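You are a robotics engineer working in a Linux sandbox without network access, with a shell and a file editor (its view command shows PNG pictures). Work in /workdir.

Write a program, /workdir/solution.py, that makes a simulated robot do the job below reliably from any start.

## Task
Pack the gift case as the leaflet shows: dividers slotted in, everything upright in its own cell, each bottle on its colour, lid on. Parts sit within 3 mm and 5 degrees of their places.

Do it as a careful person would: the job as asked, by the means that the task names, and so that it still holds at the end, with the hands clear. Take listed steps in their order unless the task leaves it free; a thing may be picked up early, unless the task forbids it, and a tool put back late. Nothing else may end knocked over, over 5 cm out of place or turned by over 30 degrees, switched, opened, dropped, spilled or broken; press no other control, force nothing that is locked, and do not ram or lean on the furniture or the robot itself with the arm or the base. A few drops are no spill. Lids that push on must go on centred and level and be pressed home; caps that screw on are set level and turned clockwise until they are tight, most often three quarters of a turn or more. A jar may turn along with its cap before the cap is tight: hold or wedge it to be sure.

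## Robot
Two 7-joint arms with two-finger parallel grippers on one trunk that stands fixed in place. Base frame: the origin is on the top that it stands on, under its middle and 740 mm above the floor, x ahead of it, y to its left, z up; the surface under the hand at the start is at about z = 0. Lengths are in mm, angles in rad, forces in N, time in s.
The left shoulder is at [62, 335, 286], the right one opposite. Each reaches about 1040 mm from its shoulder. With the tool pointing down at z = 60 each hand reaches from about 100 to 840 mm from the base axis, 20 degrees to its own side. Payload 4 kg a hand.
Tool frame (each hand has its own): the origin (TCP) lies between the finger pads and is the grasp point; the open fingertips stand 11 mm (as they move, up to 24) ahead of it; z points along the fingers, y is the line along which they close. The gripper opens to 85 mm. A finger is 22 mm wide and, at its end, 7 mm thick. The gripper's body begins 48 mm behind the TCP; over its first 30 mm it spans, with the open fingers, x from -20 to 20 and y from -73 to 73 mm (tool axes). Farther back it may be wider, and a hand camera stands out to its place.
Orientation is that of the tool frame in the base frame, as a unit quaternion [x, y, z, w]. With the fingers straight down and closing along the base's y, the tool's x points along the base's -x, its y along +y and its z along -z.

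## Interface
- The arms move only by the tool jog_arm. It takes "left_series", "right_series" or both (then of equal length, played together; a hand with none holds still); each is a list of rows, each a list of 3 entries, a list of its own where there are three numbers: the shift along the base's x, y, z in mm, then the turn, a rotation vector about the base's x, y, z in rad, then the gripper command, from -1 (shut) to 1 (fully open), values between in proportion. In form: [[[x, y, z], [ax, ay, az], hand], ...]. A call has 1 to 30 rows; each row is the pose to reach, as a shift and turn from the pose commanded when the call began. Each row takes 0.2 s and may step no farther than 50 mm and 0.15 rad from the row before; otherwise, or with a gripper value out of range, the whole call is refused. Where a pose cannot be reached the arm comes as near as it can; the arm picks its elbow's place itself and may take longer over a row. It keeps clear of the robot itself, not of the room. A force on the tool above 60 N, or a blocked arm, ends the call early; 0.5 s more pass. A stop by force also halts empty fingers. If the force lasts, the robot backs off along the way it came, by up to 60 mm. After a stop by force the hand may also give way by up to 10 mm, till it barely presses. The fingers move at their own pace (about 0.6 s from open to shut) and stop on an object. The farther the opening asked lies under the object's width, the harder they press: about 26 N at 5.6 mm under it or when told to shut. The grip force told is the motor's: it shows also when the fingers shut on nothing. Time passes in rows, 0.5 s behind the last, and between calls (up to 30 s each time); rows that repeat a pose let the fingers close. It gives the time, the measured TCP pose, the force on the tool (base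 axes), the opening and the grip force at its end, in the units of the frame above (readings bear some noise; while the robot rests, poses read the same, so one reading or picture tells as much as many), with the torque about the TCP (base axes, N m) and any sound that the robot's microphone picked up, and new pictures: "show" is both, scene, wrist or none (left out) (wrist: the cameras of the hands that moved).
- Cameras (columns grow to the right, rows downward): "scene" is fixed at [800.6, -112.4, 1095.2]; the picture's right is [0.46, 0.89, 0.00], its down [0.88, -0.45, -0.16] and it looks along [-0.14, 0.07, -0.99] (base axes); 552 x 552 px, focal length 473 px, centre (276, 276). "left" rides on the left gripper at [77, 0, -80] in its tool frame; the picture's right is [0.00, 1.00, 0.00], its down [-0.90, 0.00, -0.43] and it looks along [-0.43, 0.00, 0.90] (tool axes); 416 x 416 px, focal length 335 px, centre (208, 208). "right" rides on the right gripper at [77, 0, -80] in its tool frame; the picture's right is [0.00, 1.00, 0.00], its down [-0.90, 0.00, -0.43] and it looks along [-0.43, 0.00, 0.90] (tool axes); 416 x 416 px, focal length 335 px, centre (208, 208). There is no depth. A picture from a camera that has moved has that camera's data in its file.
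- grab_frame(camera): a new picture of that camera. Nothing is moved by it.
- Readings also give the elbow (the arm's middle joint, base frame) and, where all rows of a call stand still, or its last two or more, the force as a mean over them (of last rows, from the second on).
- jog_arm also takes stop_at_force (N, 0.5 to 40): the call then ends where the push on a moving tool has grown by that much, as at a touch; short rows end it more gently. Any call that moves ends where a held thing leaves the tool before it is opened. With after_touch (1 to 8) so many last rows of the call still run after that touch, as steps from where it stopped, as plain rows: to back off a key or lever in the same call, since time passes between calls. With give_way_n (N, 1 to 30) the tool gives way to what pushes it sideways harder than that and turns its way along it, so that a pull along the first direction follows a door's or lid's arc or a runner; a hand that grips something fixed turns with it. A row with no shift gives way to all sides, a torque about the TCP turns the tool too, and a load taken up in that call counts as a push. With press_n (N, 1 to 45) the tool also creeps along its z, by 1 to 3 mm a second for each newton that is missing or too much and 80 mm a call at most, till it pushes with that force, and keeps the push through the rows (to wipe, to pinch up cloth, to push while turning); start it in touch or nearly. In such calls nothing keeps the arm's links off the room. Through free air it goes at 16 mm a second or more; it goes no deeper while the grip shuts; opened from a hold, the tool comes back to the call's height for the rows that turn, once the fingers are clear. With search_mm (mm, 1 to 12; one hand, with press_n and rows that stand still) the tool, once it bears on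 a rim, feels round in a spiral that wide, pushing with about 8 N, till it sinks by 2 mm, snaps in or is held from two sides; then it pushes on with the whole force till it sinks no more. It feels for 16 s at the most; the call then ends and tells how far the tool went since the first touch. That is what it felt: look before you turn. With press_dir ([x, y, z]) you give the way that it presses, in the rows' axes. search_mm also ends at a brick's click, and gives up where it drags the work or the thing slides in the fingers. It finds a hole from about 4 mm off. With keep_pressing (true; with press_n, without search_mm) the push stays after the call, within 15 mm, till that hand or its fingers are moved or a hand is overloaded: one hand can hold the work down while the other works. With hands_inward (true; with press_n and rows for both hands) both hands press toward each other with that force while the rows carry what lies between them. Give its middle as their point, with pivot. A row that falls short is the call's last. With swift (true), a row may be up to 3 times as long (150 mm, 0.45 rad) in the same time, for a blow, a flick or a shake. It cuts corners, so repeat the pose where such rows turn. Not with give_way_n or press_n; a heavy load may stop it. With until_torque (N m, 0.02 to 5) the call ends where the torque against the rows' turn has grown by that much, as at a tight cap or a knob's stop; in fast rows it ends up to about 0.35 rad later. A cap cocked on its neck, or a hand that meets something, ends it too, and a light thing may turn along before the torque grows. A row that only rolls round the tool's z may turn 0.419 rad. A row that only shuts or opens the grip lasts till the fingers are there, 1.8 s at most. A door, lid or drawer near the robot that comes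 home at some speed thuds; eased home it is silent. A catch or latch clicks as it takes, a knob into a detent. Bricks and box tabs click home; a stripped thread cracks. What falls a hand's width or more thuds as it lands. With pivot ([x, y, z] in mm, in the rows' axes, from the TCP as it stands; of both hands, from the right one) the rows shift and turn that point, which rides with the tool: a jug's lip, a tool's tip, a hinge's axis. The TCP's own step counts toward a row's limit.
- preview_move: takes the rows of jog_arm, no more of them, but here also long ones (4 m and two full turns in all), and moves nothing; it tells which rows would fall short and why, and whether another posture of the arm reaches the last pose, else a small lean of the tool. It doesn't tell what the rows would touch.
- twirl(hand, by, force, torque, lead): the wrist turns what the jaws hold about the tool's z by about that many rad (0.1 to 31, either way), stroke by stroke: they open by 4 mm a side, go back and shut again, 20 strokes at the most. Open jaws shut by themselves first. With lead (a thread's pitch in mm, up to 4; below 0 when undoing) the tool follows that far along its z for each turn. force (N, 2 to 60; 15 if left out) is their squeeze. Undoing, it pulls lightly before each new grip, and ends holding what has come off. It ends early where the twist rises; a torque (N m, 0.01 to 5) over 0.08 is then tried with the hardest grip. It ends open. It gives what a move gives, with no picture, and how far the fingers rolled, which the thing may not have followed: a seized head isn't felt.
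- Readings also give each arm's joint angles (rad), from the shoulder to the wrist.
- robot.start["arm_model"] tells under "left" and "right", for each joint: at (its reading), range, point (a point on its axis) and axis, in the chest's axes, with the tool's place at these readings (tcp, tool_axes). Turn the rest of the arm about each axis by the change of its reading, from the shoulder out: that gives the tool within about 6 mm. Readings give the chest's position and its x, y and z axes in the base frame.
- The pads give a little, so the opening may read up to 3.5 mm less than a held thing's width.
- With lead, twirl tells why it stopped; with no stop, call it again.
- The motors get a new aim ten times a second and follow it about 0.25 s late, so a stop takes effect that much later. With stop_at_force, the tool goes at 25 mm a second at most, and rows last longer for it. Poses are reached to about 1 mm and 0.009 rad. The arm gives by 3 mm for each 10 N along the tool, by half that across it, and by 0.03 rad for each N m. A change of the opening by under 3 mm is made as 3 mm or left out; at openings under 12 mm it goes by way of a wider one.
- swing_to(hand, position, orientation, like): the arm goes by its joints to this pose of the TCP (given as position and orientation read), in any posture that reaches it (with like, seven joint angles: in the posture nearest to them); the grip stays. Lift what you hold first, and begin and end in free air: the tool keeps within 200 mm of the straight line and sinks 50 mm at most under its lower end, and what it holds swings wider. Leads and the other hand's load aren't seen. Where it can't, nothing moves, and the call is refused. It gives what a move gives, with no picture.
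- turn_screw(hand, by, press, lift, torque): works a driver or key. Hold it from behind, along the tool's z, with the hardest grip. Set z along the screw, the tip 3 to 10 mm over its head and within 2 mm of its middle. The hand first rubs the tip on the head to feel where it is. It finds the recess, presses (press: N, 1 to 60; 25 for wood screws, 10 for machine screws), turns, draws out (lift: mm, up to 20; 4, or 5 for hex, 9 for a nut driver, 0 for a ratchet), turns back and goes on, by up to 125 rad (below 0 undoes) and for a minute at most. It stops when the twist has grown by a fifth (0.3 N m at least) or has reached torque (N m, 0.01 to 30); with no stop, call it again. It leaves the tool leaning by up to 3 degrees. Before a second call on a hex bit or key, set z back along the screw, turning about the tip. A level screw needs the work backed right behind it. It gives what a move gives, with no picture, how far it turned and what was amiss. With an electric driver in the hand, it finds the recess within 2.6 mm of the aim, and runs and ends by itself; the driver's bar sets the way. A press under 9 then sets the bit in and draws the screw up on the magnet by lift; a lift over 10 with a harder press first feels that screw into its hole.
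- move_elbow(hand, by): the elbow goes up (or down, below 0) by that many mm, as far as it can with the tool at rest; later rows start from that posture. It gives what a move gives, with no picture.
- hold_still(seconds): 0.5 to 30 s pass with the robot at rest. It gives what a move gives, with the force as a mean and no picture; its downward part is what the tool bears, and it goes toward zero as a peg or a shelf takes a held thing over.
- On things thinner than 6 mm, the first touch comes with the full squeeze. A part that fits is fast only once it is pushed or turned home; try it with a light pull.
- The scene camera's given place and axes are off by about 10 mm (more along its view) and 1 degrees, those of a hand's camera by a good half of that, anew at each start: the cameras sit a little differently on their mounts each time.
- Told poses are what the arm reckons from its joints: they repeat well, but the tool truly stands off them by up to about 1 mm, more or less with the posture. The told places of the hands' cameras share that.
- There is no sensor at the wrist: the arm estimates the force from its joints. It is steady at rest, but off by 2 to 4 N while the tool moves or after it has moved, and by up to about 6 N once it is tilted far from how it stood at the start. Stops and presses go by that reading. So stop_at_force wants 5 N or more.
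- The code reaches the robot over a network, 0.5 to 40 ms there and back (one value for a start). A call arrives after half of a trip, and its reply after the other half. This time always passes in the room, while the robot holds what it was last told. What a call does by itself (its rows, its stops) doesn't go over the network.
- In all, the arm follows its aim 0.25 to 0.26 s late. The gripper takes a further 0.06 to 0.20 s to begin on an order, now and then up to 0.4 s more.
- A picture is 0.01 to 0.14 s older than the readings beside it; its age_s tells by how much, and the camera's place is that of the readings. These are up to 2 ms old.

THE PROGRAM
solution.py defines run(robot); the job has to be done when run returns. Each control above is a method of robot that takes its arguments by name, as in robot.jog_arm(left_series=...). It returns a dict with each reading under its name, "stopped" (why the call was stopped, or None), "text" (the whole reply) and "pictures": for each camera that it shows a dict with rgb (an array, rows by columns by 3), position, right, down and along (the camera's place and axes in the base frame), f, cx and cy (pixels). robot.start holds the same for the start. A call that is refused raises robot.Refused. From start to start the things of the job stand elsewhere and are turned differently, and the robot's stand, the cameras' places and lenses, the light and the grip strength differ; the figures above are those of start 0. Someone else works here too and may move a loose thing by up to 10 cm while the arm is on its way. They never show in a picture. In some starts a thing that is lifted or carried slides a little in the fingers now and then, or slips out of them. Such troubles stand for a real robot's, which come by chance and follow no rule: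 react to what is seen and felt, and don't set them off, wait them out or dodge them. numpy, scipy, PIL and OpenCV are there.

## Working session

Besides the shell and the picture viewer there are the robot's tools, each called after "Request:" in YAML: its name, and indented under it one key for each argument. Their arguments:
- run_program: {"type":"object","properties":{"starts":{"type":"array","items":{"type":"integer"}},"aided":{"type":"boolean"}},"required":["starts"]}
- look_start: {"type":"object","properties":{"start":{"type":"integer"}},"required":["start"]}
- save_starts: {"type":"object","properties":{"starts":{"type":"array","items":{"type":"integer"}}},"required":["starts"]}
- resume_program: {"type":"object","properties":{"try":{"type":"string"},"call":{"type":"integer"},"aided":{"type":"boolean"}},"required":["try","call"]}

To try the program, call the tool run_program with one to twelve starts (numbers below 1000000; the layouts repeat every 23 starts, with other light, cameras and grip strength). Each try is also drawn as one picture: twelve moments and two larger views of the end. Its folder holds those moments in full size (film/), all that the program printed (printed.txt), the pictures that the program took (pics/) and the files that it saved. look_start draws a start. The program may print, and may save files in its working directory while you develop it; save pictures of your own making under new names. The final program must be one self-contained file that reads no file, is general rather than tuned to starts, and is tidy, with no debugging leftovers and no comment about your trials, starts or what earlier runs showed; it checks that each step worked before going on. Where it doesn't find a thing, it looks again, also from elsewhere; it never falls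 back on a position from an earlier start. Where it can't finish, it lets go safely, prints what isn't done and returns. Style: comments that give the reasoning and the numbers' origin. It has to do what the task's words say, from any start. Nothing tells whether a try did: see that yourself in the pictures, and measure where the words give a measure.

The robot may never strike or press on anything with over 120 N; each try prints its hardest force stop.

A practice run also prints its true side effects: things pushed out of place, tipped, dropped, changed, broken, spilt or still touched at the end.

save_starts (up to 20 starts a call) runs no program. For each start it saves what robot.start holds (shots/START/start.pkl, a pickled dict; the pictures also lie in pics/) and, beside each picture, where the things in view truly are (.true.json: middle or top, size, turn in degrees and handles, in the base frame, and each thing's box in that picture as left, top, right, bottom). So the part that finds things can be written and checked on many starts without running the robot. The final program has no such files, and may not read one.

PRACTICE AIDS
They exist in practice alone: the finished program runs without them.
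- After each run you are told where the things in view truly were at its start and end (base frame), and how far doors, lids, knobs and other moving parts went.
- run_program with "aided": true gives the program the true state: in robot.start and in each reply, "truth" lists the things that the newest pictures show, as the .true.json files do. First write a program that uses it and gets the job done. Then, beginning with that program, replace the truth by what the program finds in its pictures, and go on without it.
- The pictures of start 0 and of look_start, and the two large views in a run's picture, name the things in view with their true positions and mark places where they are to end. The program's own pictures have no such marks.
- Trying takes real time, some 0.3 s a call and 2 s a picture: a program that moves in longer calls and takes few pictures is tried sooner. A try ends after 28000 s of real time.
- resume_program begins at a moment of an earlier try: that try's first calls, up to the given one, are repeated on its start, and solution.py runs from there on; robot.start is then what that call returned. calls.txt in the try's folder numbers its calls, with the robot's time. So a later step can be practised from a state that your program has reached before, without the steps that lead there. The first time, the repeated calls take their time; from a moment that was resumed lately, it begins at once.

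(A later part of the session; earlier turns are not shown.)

View /workdir/v/a.png

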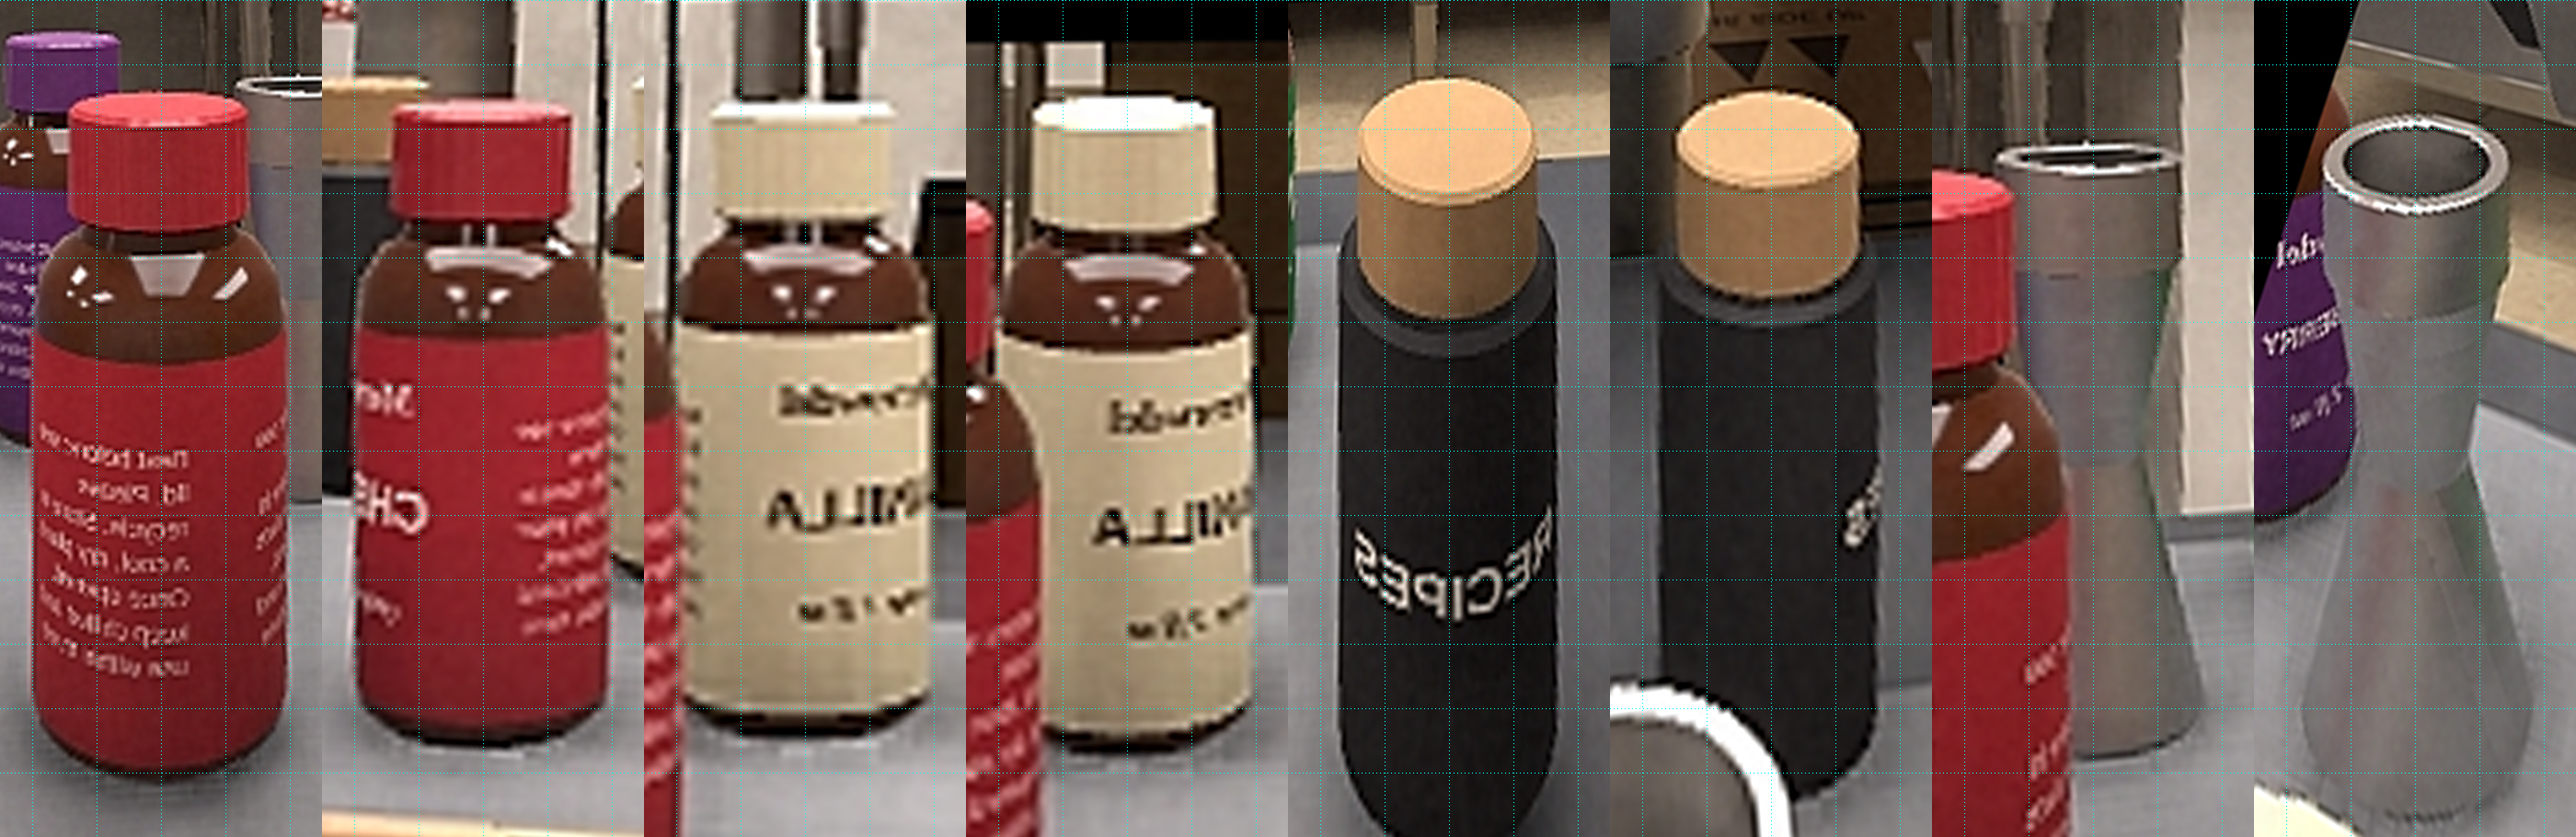

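```bash
cd /workdir && ls && wc -l src/*.py && cat src/10_geometry.py src/20_shapes.py src/25_parts.py
```

```text
aided0.py
aided1.py
ba0.py
cal.pkl
cal2.pkl
cal3.pkl
dev.py
devwrap.py
e1.py
e2.py
geo.py
ld.py
mk.py
montage.py
mot.py
pics
runs
sh.py
shots
solution.py
src
start0
t1.py
t2.py
t3.py
t4.py
t5.py
t6.py
t7.py
t8.py
v
xs.py
   58 src/10_geometry.py
   94 src/20_shapes.py
  100 src/25_parts.py
  212 src/30_vision.py
  127 src/40_hand.py
  591 total
import numpy as np
import cv2
from scipy.optimize import linear_sum_assignment
from scipy.spatial.transform import Rotation

# ------------------------------------------------------------------------------------------
# Poses: 4 x 4 matrices, in mm and rad
# ------------------------------------------------------------------------------------------

UP = np.array([0.0, 0.0, 1.0])


def pose(place=(0, 0, 0), turn=(0, 0, 0)):
    """A pose from a place and a turn, given as a rotation vector or a matrix."""
    turn = np.array(turn, float)
    result = np.eye(4)
    result[:3, :3] = turn if turn.ndim == 2 else cv2.Rodrigues(turn)[0]
    result[:3, 3] = place
    return result


def upright(x, y, z=0.0, yaw=0.0):
    return pose((x, y, z), (0, 0, yaw))


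def inverse(frame):
    return pose(-frame[:3, 3] @ frame[:3, :3], frame[:3, :3].T)


def carry(frame, points):
    """Points given in a frame, expressed in that frame's parent."""
    return np.asarray(points, float) @ frame[:3, :3].T + frame[:3, 3]


def place_of(frame):
    return frame[:3, 3].copy()


def yaw_of(frame):
    return np.arctan2(frame[1, 0], frame[0, 0])


def turn_between(start, end):
    """The rotation vector, in base axes, that turns one frame's axes into the other's."""
    return Rotation.from_matrix(end[:3, :3] @ start[:3, :3].T).as_rotvec()


def raised(frame, by):
    return pose(by * UP) @ frame


def wrap(angle, period=2 * np.pi):
    return (angle + period / 2) % period - period / 2


def unit(vectors):
    return vectors / (np.linalg.norm(vectors, axis=-1, keepdims=True) + 1e-12)


# ------------------------------------------------------------------------------------------
# Shapes: the edges that a camera can see of a thing, and the solids that hide other edges
# ------------------------------------------------------------------------------------------

def line(start, end, step=3.0):
    """Samples along an edge: rows of a point and the edge's direction there."""
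    start, end = np.array(start, float), np.array(end, float)
    count = max(2, round(np.linalg.norm(end - start) / step))
    points = start + np.outer((np.arange(count) + 0.5) / count, end - start)
    return np.hstack([points, np.tile(unit(end - start), (count, 1))])


def circle(x, y, z, radius, count=32):
    angle = np.arange(count) * 2 * np.pi / count
    cos, sin = np.cos(angle), np.sin(angle)
    return np.c_[x + radius * cos, y + radius * sin, 0 * cos + z, -sin, cos, 0 * cos]


def rectangle(half_x, half_y, z, step=3.0):
    corners = [(-half_x, -half_y, z), (half_x, -half_y, z), (half_x, half_y, z), (-half_x, half_y, z)]
    return np.vstack([line(corners[k - 1], corners[k], step) for k in range(4)])


def moved(frame, edges):
    return np.hstack([carry(frame, edges[:, :3]), edges[:, 3:] @ frame[:3, :3].T])


class Box:
    """A solid between two corners of a frame."""

    def __init__(self, low, high, frame=np.eye(4)):
        self.low, self.high, self.frame = np.minimum(low, high), np.maximum(low, high), frame

    def within(self, frame):
        return Box(self.low, self.high, frame @ self.frame)

    def span(self, start, step):
        """Where lines start + t * step, in the box's own frame, enter and leave it."""
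        step = np.where(abs(step) < 1e-9, 1e-9, step)
        one, other = (self.low - start) / step, (self.high - start) / step
        return np.minimum(one, other).max(1), np.maximum(one, other).min(1)

    def hides(self, points, eye):
        """Whether the lines from points to an eye run through the solid for more than a graze."""
        own = inverse(self.frame)
        start = carry(own, points)
        enter, leave = self.span(start, unit(carry(own, eye) - start))
        return np.minimum(leave, np.linalg.norm(points - eye, axis=1)) - np.maximum(enter, 0) > 1.0


class Cylinder(Box):
    """A solid round a frame's z axis."""

    def __init__(self, radius, bottom, top, frame=np.eye(4)):
        super().__init__((-radius, -radius, bottom), (radius, radius, top), frame)

    def within(self, frame):
        return Cylinder(self.high[0], self.low[2], self.high[2], frame @ self.frame)

    def span(self, start, step):
        enter, leave = super().span(start, step)
        a = (step[:, :2] ** 2).sum(1) + 1e-12
        middle = -(start[:, :2] * step[:, :2]).sum(1) / a
        square = middle ** 2 - ((start[:, :2] ** 2).sum(1) - self.high[0] ** 2) / a
        half = np.sqrt(np.maximum(square, 0))
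        return np.maximum(enter, middle - half), np.minimum(leave, middle + half)


class Shape:
    """A rigid thing in its own frame. Its `outline` edges are rounded or faint, so they count
    only where they stand out against the background."""

    def __init__(self, edges, solids=(), outline=()):
        self.edges, self.solids = np.vstack([*edges, *outline]), list(solids)
        self.outline = np.arange(len(self.edges)) >= sum(map(len, edges))

    def within(self, frame):
        edges = moved(frame, self.edges)
        return Shape([edges[~self.outline]], [solid.within(frame) for solid in self.solids],
                     [edges[self.outline]])

    def __add__(self, other):
        return Shape([self.edges[~self.outline], other.edges[~other.outline]], self.solids + other.solids,
                     [self.edges[self.outline], other.edges[other.outline]])

    def shows(self, eye):
        """Which edges count from a viewpoint that is given in the shape's frame."""
        shown = np.ones(len(self.edges), bool)
        points = self.edges[self.outline, :3]
        for solid in self.solids if len(points) else ():
            shown[self.outline] &= ~solid.hides(points, 2 * points - eye)
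        return shown


# ------------------------------------------------------------------------------------------
# The parts. Sizes in mm are measured on the parts themselves. Each part's frame lies in the
# middle of its foot, with x along its length and z up.
# ------------------------------------------------------------------------------------------

MAT = 8.0       # the top of the mat that everything stands on
FLOOR = 6.0     # the case's floor, above its foot
SHOULDER = 28.0  # the step that the lid comes to rest on
RIM = 50.0
PITCH = 45.0    # from cell to cell
CROSSINGS = PITCH * np.array([-1.5, -0.5, 0.5, 1.5])  # the short dividers' places along the case
DIVIDER_HEIGHT = 56.0
SIDES = (-1, 1)


def split(half, gaps, clear):
    """The stretches of -half..half that stay `clear` away from each gap."""
    ends = [-half, *[gap + side * clear for gap in gaps for side in SIDES], half]
    return list(zip(ends[::2], ends[1::2]))


def case_shape(dots):
    """Inner walls 222 x 87 with grooves 3.8 wide, a bevelled rim, a lip of 237 x 102 that takes
    the lid, and a body of 244 x 109."""
    edges = [circle(x, y, FLOOR, 15.7) for x, y in dots] + [rectangle(111, 43.5, FLOOR, 6)]
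    solids = [Box((-122, -54.5, 0), (122, 54.5, FLOOR - 0.5))]
    for side in SIDES:
        for offset in (-1.9, 1.9):
            feet = [(x + offset, side * 43.5) for x in CROSSINGS] + [(side * 111, offset)]
            edges += [line((*foot, FLOOR + 3), (*foot, RIM - 6), 4) for foot in feet]
        for inner, outer, top in ((0, 11, SHOULDER), (0, 7.3, RIM - 9), (0, 5.2, RIM - 3), (1.1, 5.2, RIM - 0.5)):
            solids += [Box((-111 - outer, side * (43.5 + inner), 0), (111 + outer, side * (43.5 + outer), top)),
                       Box((side * (111 + inner), -43.5 - outer, 0), (side * (111 + outer), 43.5 + outer, top))]
    outline = [rectangle(111 + out, 43.5 + out, z, 4)
               for out, z in ((5.2, RIM - 0.5), (7.3, RIM - 9), (10.9, SHOULDER), (10.9, 0))]
    return Shape(edges, solids, outline)


def divider_shape(half, slots, slots_up):
    """A board 3 thick. Its slots are 3.8 wide and reach half way; on their side all corners
    are tapered over 6 mm, which the edges leave out."""
    top = DIVIDER_HEIGHT
    slotted, plain, inward = (top, 0, -1) if slots_up else (0, top, 1)
    edges = []
    for y in (-1.5, 1.5):
        edges.append(line((-half, y, plain), (half, y, plain)))
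        edges += [line((a, y, slotted), (b, y, slotted)) for a, b in split(half - 3, slots, 5)]
        edges += [line((side * half, y, plain), (side * half, y, slotted + 6 * inward), 2) for side in SIDES]
        edges += [line((x + side * 1.9, y, top / 2), (x + side * 1.9, y, slotted + 6 * inward))
                  for x in slots for side in SIDES]
    edges += [line((side * half, -1, plain), (side * half, 1, plain)) for side in SIDES]
    return Shape(edges, [Box((-half, -1.5, 0), (half, 1.5, top))])


def lid_shape():
    """A box of 244 x 109 x 78, with a handle of 70 x 14 x 18 whose edges are rounded."""
    corners = [line((a * 122, b * 54.5, 0), (a * 122, b * 54.5, 78)) for a in SIDES for b in SIDES]
    return Shape([rectangle(122, 54.5, 78), rectangle(122, 54.5, 0), *corners],
                 [Box((-122, -54.5, 0), (122, 54.5, 78)), Box((-35, -7, 78), (35, 7, 96))])


class Part:
    """A thing to pack: where it belongs in the case's frame, and how it is gripped."""

    def __init__(self, name, shape, seat, height, width, depth):
        self.name, self.shape, self.seat, self.height = name, shape, seat, height
        self.width, self.depth = width, depth  # between the pads; from its top to the fingertips
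        self.frame = None                      # where it was last seen
        self.packed = False


class Divider(Part):
    def __init__(self, name, half, slots, slots_up, seat):
        super().__init__(name, divider_shape(half, slots, slots_up), seat, DIVIDER_HEIGHT, 3, 16)
        self.half = half


class Item(Part):
    """A bottle, the tube or the measure. All three have a round top of 28 mm."""

    def __init__(self, name, column, row, height, radius, colours):
        solids = [Cylinder(14, 0, height), Cylinder(radius, 0, height - 28)]
        super().__init__(name, Shape([circle(0, 0, height, 14, 48)], solids),
                         upright(column * PITCH, row * PITCH / 2, FLOOR), height, 28, 16)
        self.radius, self.colours = radius, colours


def leaflet():
    """The parts in the leaflet's order. Row 1 is the one with the black dot."""
    parts = [Divider("long divider", 113.5, CROSSINGS, True, upright(0, 0, FLOOR))]
    parts += [Divider(f"short divider {k + 1}", 46, [0], False, upright(x, 0, FLOOR, np.pi / 2))
              for k, x in enumerate(CROSSINGS)]
    parts += [Item("measure", 0, -1, 86, 18, None), Item("recipe tube", 0, 1, 90, 17, None)]
    for name, column, row, colours in (
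            ("green", 2, 1, None), ("yellow", 1, 1, None), ("orange", -1, 1, None), ("red", -2, 1, None),
            ("blue", 2, -1, None), ("purple", 1, -1, None), ("brown", -1, -1, None), ("cream", -2, -1, None)):
        parts.append(Item(name + " bottle", column, row, 94, 19.5, colours))
    return parts + [Part("lid", lid_shape(), upright(0, 0, SHOULDER), 96, 14, 16)]
```

```bash
cd /workdir && cat src/30_vision.py src/40_hand.py
```

```text
# ------------------------------------------------------------------------------------------
# Vision: things are first searched for in top-down maps, then fitted edge by edge
# ------------------------------------------------------------------------------------------

# A hand camera's place in its tool frame as the robot's data sheet gives it (columns: the
# picture's right, its down, its line of sight). The true mount is calibrated at run time.
NOMINAL_MOUNT = pose((77, 0, -80), [[0, -0.9022, -0.4314], [1, 0, 0], [0, -0.4314, 0.9022]])


def fingers(opening):
    """The fingers in the tool frame, with 2 mm to spare for the doubt about the mount."""
    tip = fingertip(opening) + 2
    inner = max(opening / 2 - 2, 0)
    return [box for side in (-1, 1) for box in (
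        Box((-13, side * inner, -20), (13, side * (opening / 2 + 15), tip)),
        Box((-22, side * inner, -80), (22, side * (opening / 2 + 45), tip - 38)))]


def fingertip(opening):
    """How far the tips stand ahead of the TCP: 24 mm when shut, 11 mm when fully open."""
    return 24 - 13 * (opening / 85) ** 2


class View:
    """A hand camera's picture together with the pose that it was taken from."""

    def __init__(self, hand, reply):
        picture = reply["pictures"][hand.side]
        # The camera's axes are told with more digits than the tool's quaternion.
        axes = np.array([picture["right"], picture["down"], picture["along"]]).T
        self.tool = pose(reply[hand.side + "_position"],
                         Rotation.from_matrix(axes @ NOMINAL_MOUNT[:3, :3].T).as_matrix())
        self.hand = hand
        self.rgb = np.asarray(picture["rgb"], np.float32)
        # Exposure differs between cameras, so edges are judged at a common brightness.
        gain = np.clip(128 / (self.rgb.mean() + 1), 0.7, 3.0)
        self.smooth = cv2.GaussianBlur(self.rgb * np.float32(gain), (0, 0), 0.7)
        self.focal = picture["f"]
        self.centre = np.array([picture["cx"], picture["cy"]]) - 0.5
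        self.fingers = [box.within(self.tool) for box in fingers(reply[hand.side + "_width"])]

    @property
    def camera(self):
        return self.tool @ self.hand.mount

    def project(self, points, camera=None):
        camera = self.camera if camera is None else camera
        local = (points - camera[:3, 3]) @ camera[:3, :3]
        return local[..., :2] / np.maximum(local[..., 2:], 1.0) * self.focal + self.centre

    def sees(self, points, solids=(), camera=None):
        camera = self.camera if camera is None else camera
        pixels = self.project(points, camera)
        seen = ((pixels > 3) & (pixels < np.array(self.rgb.shape[1::-1]) - 4)).all(1)
        for solid in [*self.fingers, *solids]:
            if seen.any():
                seen[seen] = ~solid.hides(points[seen], camera[:3, 3])
        return seen

    def colours(self, points, solids=()):
        """The colours at those of the points that are in sight."""
        pixels = np.round(self.project(points[self.sees(points, solids)])).astype(int)
        return self.rgb[pixels[:, 1], pixels[:, 0]]

    def find_edges(self, pixels, normals, reach):
        """For each pixel, the offset along its normal to the best edge within reach (NaN: none)."""
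        step = 0.25
        offsets = np.arange(-reach - 1, reach + 1 + step / 2, step)
        profile = 0
        for aside in (-1.2, 0, 1.2):  # three parallel lines average the grain out
            start = pixels + aside * normals[:, ::-1] * (1, -1)
            grid = (start[:, None] + offsets[:, None] * normals[:, None]).astype(np.float32)
            profile = profile + cv2.remap(self.smooth, grid, None, cv2.INTER_CUBIC,
                                          borderMode=cv2.BORDER_REPLICATE) / 3
        slope = np.linalg.norm(profile[:, 4:] - profile[:, :-4], axis=2)  # per pixel
        offsets = offsets[4:-4]
        before, here, after = slope[:, :-4], slope[:, 2:-2], slope[:, 4:]
        peak = (here >= slope[:, 1:-3]) & (here >= slope[:, 3:-1]) & (here > 5)  # grain stays under 5
        merit = peak * here / (here + 15) * np.exp(-0.7 * (offsets / reach) ** 2)
        rows, best = np.arange(len(pixels)), merit.argmax(1)
        a, b, c = before[rows, best], here[rows, best], after[rows, best]
        fine = np.clip(step * (c - a) / np.maximum(2 * b - a - c, 1e-6), -step, step)
        return np.where(peak[rows, best], offsets[best] + fine, np.nan)


class Fit:
    """Fits parameters so that shapes' edges fall on the edges in pictures.

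    `stage(x)` lists what is to be matched as (view, camera pose, shape, shape's pose). `doubt`
    is the standard deviation of each parameter about its start value. The search along each
    edge's normal narrows through `reaches` (pixels), and stray edges are weighted down.
    """

    def __init__(self, stage, start, doubt, reaches=(6, 4, 2.5, 1.5, 1.5), solids=()):
        start, doubt = np.array(start, float), np.array(doubt, float)
        self.stage, self.x = stage, start.copy()
        for reach in reaches:
            self.match(reach, solids)
            for _ in range(3):
                miss = self.misses(self.x)
                slopes = np.array([self.misses(self.x + 1e-3 * d) - miss for d in np.diag(doubt)]) * 1e3
                # Neighbouring samples err alike, so each counts as no better than 0.6 px.
                weighted = slopes / (1 + (3.5 * miss / reach) ** 2) ** 2 / max(0.6, reach / 3) ** 2
                normal = weighted @ slopes.T + np.eye(len(doubt))
                self.x = self.x - doubt * np.linalg.solve(
                    normal, weighted @ miss + (self.x - start) / doubt)
        self.doubt = doubt * np.sqrt(np.diag(np.linalg.inv(normal)))
        self.match(2.0, solids)
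        hits = np.split(abs(self.misses(self.x)) < 0.9, np.cumsum([len(m[0]) for m in self.matches])[:-1])
        self.hits = np.array([hit.sum() for hit in hits])

    def match(self, reach, solids):
        entries = self.stage(self.x)
        self.matches, self.in_sight = [], np.zeros(len(entries), int)
        for k, (view, camera, shape, frame) in enumerate(entries):
            blocking = [*solids] + [solid.within(where) for other, _, thing, where in entries
                                    if other is view for solid in thing.solids]
            edges = moved(frame, shape.edges)
            pixels = view.project(edges[:, :3], camera)
            along = view.project(edges[:, :3] + edges[:, 3:], camera) - pixels
            # An edge seen almost end on (under 0.25 px a mm) has no usable direction.
            chosen = np.flatnonzero(shape.shows(carry(inverse(frame), camera[:3, 3]))
                                    & (np.linalg.norm(along, axis=1) > 0.25))
            chosen = chosen[view.sees(edges[chosen, :3], blocking, camera)]
            normals = unit(along[chosen, ::-1] * (1, -1))
            offsets = view.find_edges(pixels[chosen], normals, reach) if len(chosen) else np.zeros(0)
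            found = ~np.isnan(offsets)
            targets = pixels[chosen] + offsets[:, None] * normals
            self.matches.append((shape.edges[chosen[found], :3], targets[found], normals[found]))
            self.in_sight[k] = len(chosen)

    def misses(self, x):
        return np.concatenate([
            ((view.project(carry(frame, points), camera) - targets) * normals).sum(1)
            for (view, camera, _, frame), (points, targets, normals) in zip(self.stage(x), self.matches)])

    def support(self, entries=slice(None)):
        """The share of the edges in sight that the pictures bear out; 0 with too few in sight."""
        in_sight = self.in_sight[entries].sum()
        return self.hits[entries].sum() / in_sight if in_sight >= 12 else 0.0


def fit_upright(views, shape, frame, doubt=(5, 5, 0.5, 0.05), **options):
    """Fits x, y, z and yaw of a thing that stands upright; gives its pose and the fit."""
    fit = Fit(lambda x: [(view, view.camera, shape, upright(*x)) for view in views],
              [*place_of(frame), yaw_of(frame)], doubt, **options)
    return upright(*fit.x), fit


class EdgeMaps:
    """Several pictures' edges, laid on level planes at 1 mm a cell and averaged.

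    Edges that lie in such a plane fall on each other, while all others smear out. A cell holds
    strength and direction as (cos 2a, sin 2a), so that light-dark and dark-light count alike.
    """

    def __init__(self, views, low, high, blur=1.2):
        self.views, self.low, self.blur, self.planes = views, np.array(low, float), blur, {}
        self.grid = np.stack(np.meshgrid(np.arange(low[0], high[0]), np.arange(low[1], high[1]),
                                         indexing="ij"), -1).astype(float)

    def plane(self, z):
        if z not in self.planes:
            size = self.grid.shape[:2]
            points = np.dstack([self.grid, np.full(size, z)])
            coarse = points[2::4, 2::4]
            total, count = np.zeros((*size, 2), np.float32), np.zeros(size, np.float32)
            for view in self.views:
                seen = view.sees(coarse.reshape(-1, 3)).reshape(coarse.shape[:2])
                if not seen.any():
                    continue
                seen = cv2.resize(cv2.erode(seen.astype(np.float32), np.ones((2, 2))), size[::-1])
                flat = cv2.remap(view.smooth, view.project(points).astype(np.float32), None,
                                 cv2.INTER_LINEAR, borderMode=cv2.BORDER_REPLICATE)
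                gx, gy = np.gradient(flat, axis=(0, 1))
                doubled = np.dstack([(gx * gx - gy * gy).sum(2), 2 * (gx * gy).sum(2)])
                strength = np.linalg.norm(doubled, axis=2, keepdims=True)
                total += seen[..., None] * doubled / (strength + 8.0 ** 2)  # half marks at 8 levels a mm
                count += seen
            self.planes[z] = cv2.GaussianBlur(total / (count[..., None] + 0.3), (0, 0), self.blur)
        return self.planes[z]

    def score(self, edges, yaw):
        """How well level edges match, from -1 to 1, with their origin in each cell."""
        edges = moved(upright(0, 0, 0, yaw), edges)
        half = np.ceil(abs(edges[:, :2]).max(0)).astype(int) + 1
        total = 0
        for z in np.unique(edges[:, 2]):
            level = edges[edges[:, 2] == z]
            stencil = np.zeros((*(2 * half + 1), 2), np.float32)
            cells = np.round(level[:, :2]).astype(int) + half
            np.add.at(stencil, tuple(cells.T),
                      np.c_[level[:, 4] ** 2 - level[:, 3] ** 2, -2 * level[:, 3] * level[:, 4]])
            padded = np.pad(self.plane(z), [(half[0],) * 2, (half[1],) * 2, (0, 0)])
            total = total + cv2.matchTemplate(padded, stencil, cv2.TM_CCORR)
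        return total / len(edges)

    def search(self, edges, yaws=(0.0,), count=1, apart=20):
        """The best matches as (score, pose), best first and at least `apart` mm from each other."""
        best, best_yaw = np.full(self.grid.shape[:2], -1.0), np.zeros(self.grid.shape[:2])
        for yaw in yaws:
            score = self.score(edges, yaw)
            best_yaw[score > best] = yaw
            best = np.maximum(best, score)
        found = []
        for _ in range(count):
            cell = np.unravel_index(best.argmax(), best.shape)
            found.append((best[cell], upright(*self.grid[cell], 0, best_yaw[cell])))
            best[np.linalg.norm(self.grid - self.grid[cell], axis=2) < apart] = -1
        return found


# ------------------------------------------------------------------------------------------
# The arms
# ------------------------------------------------------------------------------------------

class Trouble(Exception):
    """A step cannot be done."""


class Slipped(Trouble):
    """The held thing has left the fingers."""


POINTING_DOWN = pose(turn=np.diag([-1.0, 1.0, -1.0]))
CAMERA_TILT = 0.446    # between the line of sight and the fingers
WRIST_BACK = 310       # from the TCP to the wrist's centre, by the arm model
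WRIST_REACH = 722      # from the shoulder to the wrist: 735 stretched out, less a margin
HEADINGS = (-0.25, 5.0)  # the wrist joint's range as a yaw of the left hand; mirrored for the right


def tool_pose(place, yaw, lean=0.0):
    """The fingers pointing down. At yaw 0 the camera is on the robot's side and looks away from
    it; a positive lean tips the line of sight toward the vertical."""
    return upright(*place, yaw) @ pose(turn=(0, lean, 0)) @ POINTING_DOWN


class Hand:
    """One arm. Moves are planned from the measured pose, so errors never add up."""

    def __init__(self, robot, side, readings):
        self.robot, self.side, self.readings = robot, side, readings
        self.sign = 1 if side == "left" else -1
        self.shoulder = np.array([62.0, self.sign * 335.0, 286.0])
        self.mount = NOMINAL_MOUNT
        self.opening = 85.0
        self.holding = False

    def reading(self, name):
        return np.array(self.readings[f"{self.side}_{name}"], float)

    @property
    def tool(self):
        return pose(self.reading("position"), Rotation.from_quat(self.reading("orientation")).as_matrix())

    def heading(self, frame):
        """A tool pose's yaw, unwrapped so that its cut lies in the wrist's dead angle."""
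        quaternion = Rotation.from_matrix((frame @ POINTING_DOWN)[:3, :3]).as_quat()
        middle = self.sign * np.mean(HEADINGS)
        return middle + wrap(2 * np.arctan2(quaternion[2], quaternion[3]) - middle)

    def stretch(self, frame):
        return np.linalg.norm(carry(frame, (0, 0, -WRIST_BACK)) - self.shoulder)

    def reaches(self, *frames):
        return all(self.stretch(frame) <= WRIST_REACH
                   and HEADINGS[0] <= self.sign * self.heading(frame) <= HEADINGS[1] for frame in frames)

    def aimed(self, target, distance, yaw, slant, row=0.1):
        """The tool pose whose camera looks at a point from `slant` off the vertical. The point
        lies `row` rad above the picture's centre, since the fingers fill the lower corners."""
        frame = tool_pose((0, 0, 0), yaw, CAMERA_TILT - slant - row)
        sight = np.array([np.cos(yaw) * np.sin(slant), np.sin(yaw) * np.sin(slant), -np.cos(slant)])
        frame[:3, 3] = target - distance * sight - place_of(frame @ self.mount)
        return frame

    def send(self, rows, **options):
        """Plays rows of (shift, turn) and gives the reply."""
        grip = self.opening / 42.5 - 1
        series = [[[float(v) for v in shift], [float(v) for v in turn], grip] for shift, turn in rows]
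        reply = self.robot.jog_arm(**{self.side + "_series": series}, **options)
        self.readings.update(reply)
        if self.holding and self.reading("width") < 1.0:  # the thinnest part is 3 mm thick
            self.holding = False
            raise Slipped("it slipped out of the fingers")
        return reply

    def move(self, goal, step=45.0):
        """Goes straight to a pose through free air, starting and ending gently."""
        start = self.tool
        yaws = np.array([self.heading(start), self.heading(goal)])
        tilts = np.array([turn_between(tool_pose((0, 0, 0), yaw), frame)
                          for yaw, frame in zip(yaws, (start, goal))])
        places = np.array([place_of(start), place_of(goal)])
        angle = abs(yaws[1] - yaws[0]) + np.linalg.norm(tilts[1] - tilts[0])
        # A cosine ramp peaks at pi / 2 of its mean speed; a row may turn 0.15 rad at most.
        count = int(np.pi / 2 * max(np.linalg.norm(places[1] - places[0]) / step, angle / 0.14)) + 1
        path = []
        for share in (1 - np.cos(np.pi * np.arange(1, count + 1) / count)) / 2:
            mix = np.array([1 - share, share])
            path.append(pose(mix @ places, mix @ tilts) @ tool_pose((0, 0, 0), mix @ yaws))
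        for first in range(0, count, 22):  # 22 rows stay under half a turn
            part = path[first:first + 22]
            reply = self.send([(place_of(f) - place_of(start), turn_between(start, f)) for f in part])
            if reply["stopped"]:
                raise Trouble(f"the {self.side} arm was stopped: {reply['stopped']}")
            start = part[-1]
        if np.linalg.norm(place_of(self.tool) - places[1]) > 12:
            raise Trouble(f"the {self.side} arm cannot reach {np.round(places[1])}")

    def nudge(self, shift, turn=(0, 0, 0), step=4.0, touch=None):
        """A slow move from the commanded pose; true if it ended at a push of `touch` newtons."""
        count = min(30, int(max(np.linalg.norm(shift) / step, np.linalg.norm(turn) / 0.05)) + 1)
        rows = [(np.multiply(shift, k / count), np.multiply(turn, k / count)) for k in range(1, count + 1)]
        return bool(self.send(rows, **({"stop_at_force": touch} if touch else {}))["stopped"])

    def set_opening(self, opening):
        """Opens or shuts the fingers, and gives the width that they come to."""
        self.opening, self.holding = float(opening), False
        self.send([((0, 0, 0), (0, 0, 0))] * 3)
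        return float(self.reading("width"))

    def look(self):
        """A picture is up to 0.14 s older than the readings, so it is taken after a pause."""
        return View(self, self.send([((0, 0, 0), (0, 0, 0))], show="wrist"))

    def resting_pose(self):
        """Out of the other arm's way, and well above the leaflet (275 mm high)."""
        return tool_pose((450, self.sign * 430, 340), self.sign * np.pi / 2)

    def unwind(self):
        """Swings to the resting pose in the elbow-up posture that HEADINGS holds for."""
        goal = self.resting_pose()
        posture = (-0.6, 0.45, -0.7, 1.4, 0.3, 1.5, 1.4)  # both arms read alike in mirrored postures
        self.readings.update(self.robot.swing_to(
            hand=self.side, position=place_of(goal).tolist(), like=list(posture),
            orientation=Rotation.from_matrix(goal[:3, :3]).as_quat().tolist()))
```

```bash
cd /workdir && cat dev.py ld.py devwrap.py mk.py t5.py t7.py e1.py
```

```text
import glob,pickle,time,sys
exec(''.join(open(f).read() for f in sorted(glob.glob('/workdir/src/*.py'))))
from ld import load
from sh import mont
np.set_printoptions(precision=2,suppress=True,linewidth=200)
class H:
    def __init__(s,side): s.side=side; s.mount=NOMINAL_MOUNT.copy()
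def draw(view,shapes,scale=2,camera=None,solids=()):
    im=cv2.resize(view.rgb.astype(np.uint8),None,fx=scale,fy=scale,interpolation=cv2.INTER_CUBIC)
    sol=[*solids]+[s for sh in shapes for s in sh.solids]
    for sh,col in zip(shapes,[(0,255,255),(255,0,255),(0,255,0),(255,0,0),(0,0,255)]*9):
        P=sh.edges[:,:3]; P=P[view.sees(P,sol,camera)]
        for u in view.project(P,camera): cv2.circle(im,tuple(np.round(((u+.5)*scale-.5)*16).astype(int)),12,col,-1,cv2.LINE_AA,4)
    return im
from ld import rec,pics
NAMES={'measure':'bar measure','recipe tube':'recipe tube','green bottle':'mint','yellow bottle':'lemon','orange bottle':'ginger','red bottle':'cherry','blue bottle':'lavender','purple bottle':'elder','brown bottle':'cinnamon','cream bottle':'vanilla','lid':'lid','long divider':'long'}
def truth(start):
    import json
    T=[]
    for c in ('scene','left','right'): T+=json.load(open(f'/workdir/shots/{start%23}/pics/000_{c}.true.json'))['things']
    return T
def draw(view,shapes,scale=2,camera=None,solids=()):
    camera=view.camera if camera is None else camera
    im=cv2.resize(view.rgb.astype(np.uint8),None,fx=scale,fy=scale,interpolation=cv2.INTER_CUBIC)
    sol=[*solids]+[s for sh in shapes for s in sh.solids]
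    for sh,col in zip(shapes,[(0,255,255),(255,0,255),(0,255,0),(255,0,0),(0,0,255)]*9):
        P=sh.edges[sh.shows(camera[:3,3]),:3]; P=P[view.sees(P,sol,camera)]
        for u in view.project(P,camera): cv2.circle(im,tuple(np.round(((u+.5)*scale-.5)*16).astype(int)),12,col,-1,cv2.LINE_AA,4)
    return im
import pickle,numpy as np
def load(n): return pickle.load(open(f'/workdir/runs/{n}/log.pkl','rb'))
def rec(n): return pickle.load(open(f'/workdir/runs/{n}/rec.pkl','rb'))
def pics(R): return [(i,s,o) for i,(n,k,o) in enumerate(R) if o and n!='start' for s in o.get('pictures',{}) if s!='scene']

# ---------------- development wrapper ----------------
import pickle as _pk, time as _tm, traceback as _tb
np.set_printoptions(precision=2,suppress=True,linewidth=220)
_LOGF=open('log.txt','w'); _REC=[]
def LOG(*a): print(*a,file=_LOGF,flush=True)
class _Rec:
    def __init__(s,r): s._r=r; s.start=r.start; s.Refused=r.Refused; s.n=0; _REC.append(('start',{},dict(r.start)))
    def __getattr__(s,name):
        f=getattr(s._r,name)
        def g(**kw):
            s.n+=1
            try: o=f(**kw)
            except Exception as e: LOG('#%d'%s.n,name,'REFUSED',e); _REC.append((name,kw,None)); raise
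            _REC.append((name,kw,{k:v for k,v in o.items() if k!='text'}))
            side=kw.get('hand') or ('left' if 'left_series' in kw else 'right')
            extra=[k+':'+str(o[k])[:60] for k in o if 'reach' in k or 'sound' in k or 'short' in k or 'heard' in k]
            if side+'_position' in o: LOG('  #%d'%s.n,name[:3],side[0],o['t'],len(kw.get(side+'_series',[])),o[side+'_position'],'F',o[side+'_force'],'w',o[side+'_width'],{k:v for k,v in kw.items() if k in('stop_at_force','show','press_n')} or '',(o['stopped'] or '')[:90],*extra)
            return o
        return g
_run=run
def run(robot):
    try: _run(_Rec(robot))
    except Exception: LOG(_tb.format_exc()); raise
    finally: _pk.dump(_REC,open('rec.pkl','wb'))
import glob,sys
src=''.join(open(f).read() for f in sorted(glob.glob('/workdir/src/*.py')))
for f in sys.argv[1:]: src+='\n'+open(f).read()
open('/workdir/solution.py','w').write(src.rstrip()+'\n')
from dev import *
P=leaflet(); items=[p for p in P if isinstance(p,Item)]
CASE=case_shape([place_of(p.seat)[:2] for p in items if p.name!='measure'])
cal={}
def surveys():
    for k in (3,6,9,10):
        R=rec(f'010_start{k}'); yield k,[(s,o) for i,s,o in pics(R)]
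    for k in (1,2,3,8,18): yield k+23*40,[(s,o) for t,s,o in load(f'008_start{k}') if t in('survey','cal','rack')]
if __name__=='__main__':
  for k,D in surveys():
    hs={s:H(s) for s in ('left','right')}; V=[View(hs[s],o) for s,o in D]
    ld=[t for s,o in D for t in o['truth'] if 'long' in t['name']][0]['centre']; C=np.array(ld[:2])+[-35,290]
    for s in hs:
        vs=[v for v in V if v.hand.side==s]
        x=[*C,8,np.pi/2,0,0,0,0,0,0]; t0=time.time()
        for sh,re in ((Shape([CASE.edges[:9*32]],CASE.solids),(16,16,12,8,5,3,2,1.5)),(CASE,(2.5,1.5,1.5))):
            fit=Fit(lambda x:[(v,v.tool@NOMINAL_MOUNT@pose(x[4:7],x[7:10]),sh,upright(*x[:4])) for v in vs],x,[10,10,1,.05,6,6,6,.015,.015,.015],reaches=re); x=fit.x
            print(k,s,fit.x[:3]-[*C,8],round((fit.x[3]-np.pi/2)*1e3,1),fit.x[4:7],fit.x[7:]*1e3,round(fit.support(),2),round(time.time()-t0,1))
        hs[s].mount=NOMINAL_MOUNT@pose(x[4:7],x[7:10]); cal[k,s]=hs[s].mount; cal[k,'case']=upright(*x[:4])
    if k==9: mont([draw(v,[CASE.within(cal[k,'case'])]) for v in (V[8],V[9],V[20],V[23])],'v/a.png',2,1)
  pickle.dump(cal,open('cal3.pkl','wb'))
from t5 import *
cal=pickle.load(open('cal3.pkl','rb')); rows=[]
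for k,D in surveys():
    hs={s:H(s) for s in ('left','right')}
    for s in hs: hs[s].mount=cal[k,s]
    V=[View(hs[s],o) for s,o in D]; T=[t for s,o in D for t in o['truth']]
    t0=time.time(); m=EdgeMaps(V,(280,-560),(760,640))
    tr={p.name:np.array([t for t in T if NAMES[p.name] in t['name']][0]['centre']) for p in items}
    c=m.search(np.vstack([circle(0,0,z,14,64) for z in (102,98,94)]),count=14,apart=28); t1=time.time()
    line_=[]
    for s,F in c:
        n=min(tr,key=lambda n:np.linalg.norm(tr[n][:2]-F[:2,3])); d=np.linalg.norm(tr[n][:2]-F[:2,3])
        G,fit=fit_upright(V,items[-1].shape,raised(F,5),(3,3,5,1e-4),reaches=(4,3,2,1.5))
        line_.append(f"{n[:4] if d<6 else '--'} {s:.2f}/{fit.support():.2f} z{G[2,3]+94:.1f} e{np.linalg.norm(tr[n][:2]-G[:2,3]):.1f}")
    print(k,round(t1-t0,1),round(time.time()-t1,1),' | '.join(line_))
    sh=P[1].shape
    for half,cnt in ((113.5,2),(46,8)):
        t0=time.time()
        c=m.search(np.vstack([line((-half,y,64),(half,y,64),2) for y in (-1.5,1.5)]),np.pi/2+np.arange(-.1,.11,.02),count=cnt,apart=45)
        print('   ',half,[(round(float(s),2),*place_of(F)[:2].astype(int).tolist()) for s,F in c],round(time.time()-t0,1))
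    c=m.search(np.vstack([rectangle(122,54.5,86),rectangle(35,7,102,1)]),np.pi/2+np.arange(-.5,.51,.02),count=2,apart=45)
    print('    lid',[(round(float(s),2),*place_of(F)[:2].astype(int).tolist(),round(np.degrees(yaw_of(F)))) for s,F in c],[(t['centre'],t['yaw']) for t in T if 'lid' in t['name']][0],[t['centre'] for t in T if 'long' in t['name']][0])
def run(robot):
    rd=dict(robot.start); L,R=Hand(robot,'left',rd),Hand(robot,'right',rd)
    T=robot.start['truth']
    ld=np.array([t for t in T if 'long' in t['name']][0]['centre']); C=ld[:2]+[-35,290]
    for h in (L,R):
        h.unwind(); LOG(h.side,h.reading('joint angles'),h.reading('elbow'))
    for h in (L,R):
        for x,ys in ((440,(520,380,240,100)),(590,(100,240,380,520))):
            for y in ys:
                h.move(h.aimed(np.array([x,h.sign*y,100.]),330,h.sign*np.pi/2,0,0)); h.look(); LOG('survey',h.reading('joint angles'),h.reading('elbow'))
        for yaw in (0,1,2,3):
            h.move(h.aimed(np.r_[C,14],290,h.sign*yaw*np.pi/2,0.36,0.086)); h.look(); LOG('cal',h.reading('joint angles'),h.reading('elbow'))
        h.move(raised(h.tool,80))
        h.move(h.resting_pose())
    # fine motion
    for yaw,dy in ((-1.5*np.pi,0),(0,-67.5),(0,22.5)):
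        for mode in (0,1):
            R.move(tool_pose([C[0]+40,C[1]-100,230],yaw+.2*(1 if yaw<0 else -1)))
            g=tool_pose([C[0],C[1]+dy,165],yaw); R.move(g)
            def err(): return np.r_[place_of(R.tool)-place_of(g),turn_between(g,R.tool)*1e3]
            LOG('E0',yaw,mode,err())
            for k in range(7):
                g=raised(g,-3); e=err()
                R.nudge(np.r_[-e[:2]*(0.7*mode),-3],-e[3:]/1e3*0.7*mode,step=1,touch=8); LOG('E',err())
            for k in range(2):
                g=raised(g,-15); R.nudge([0,0,-15],step=1,touch=8); LOG('EE',err())
```

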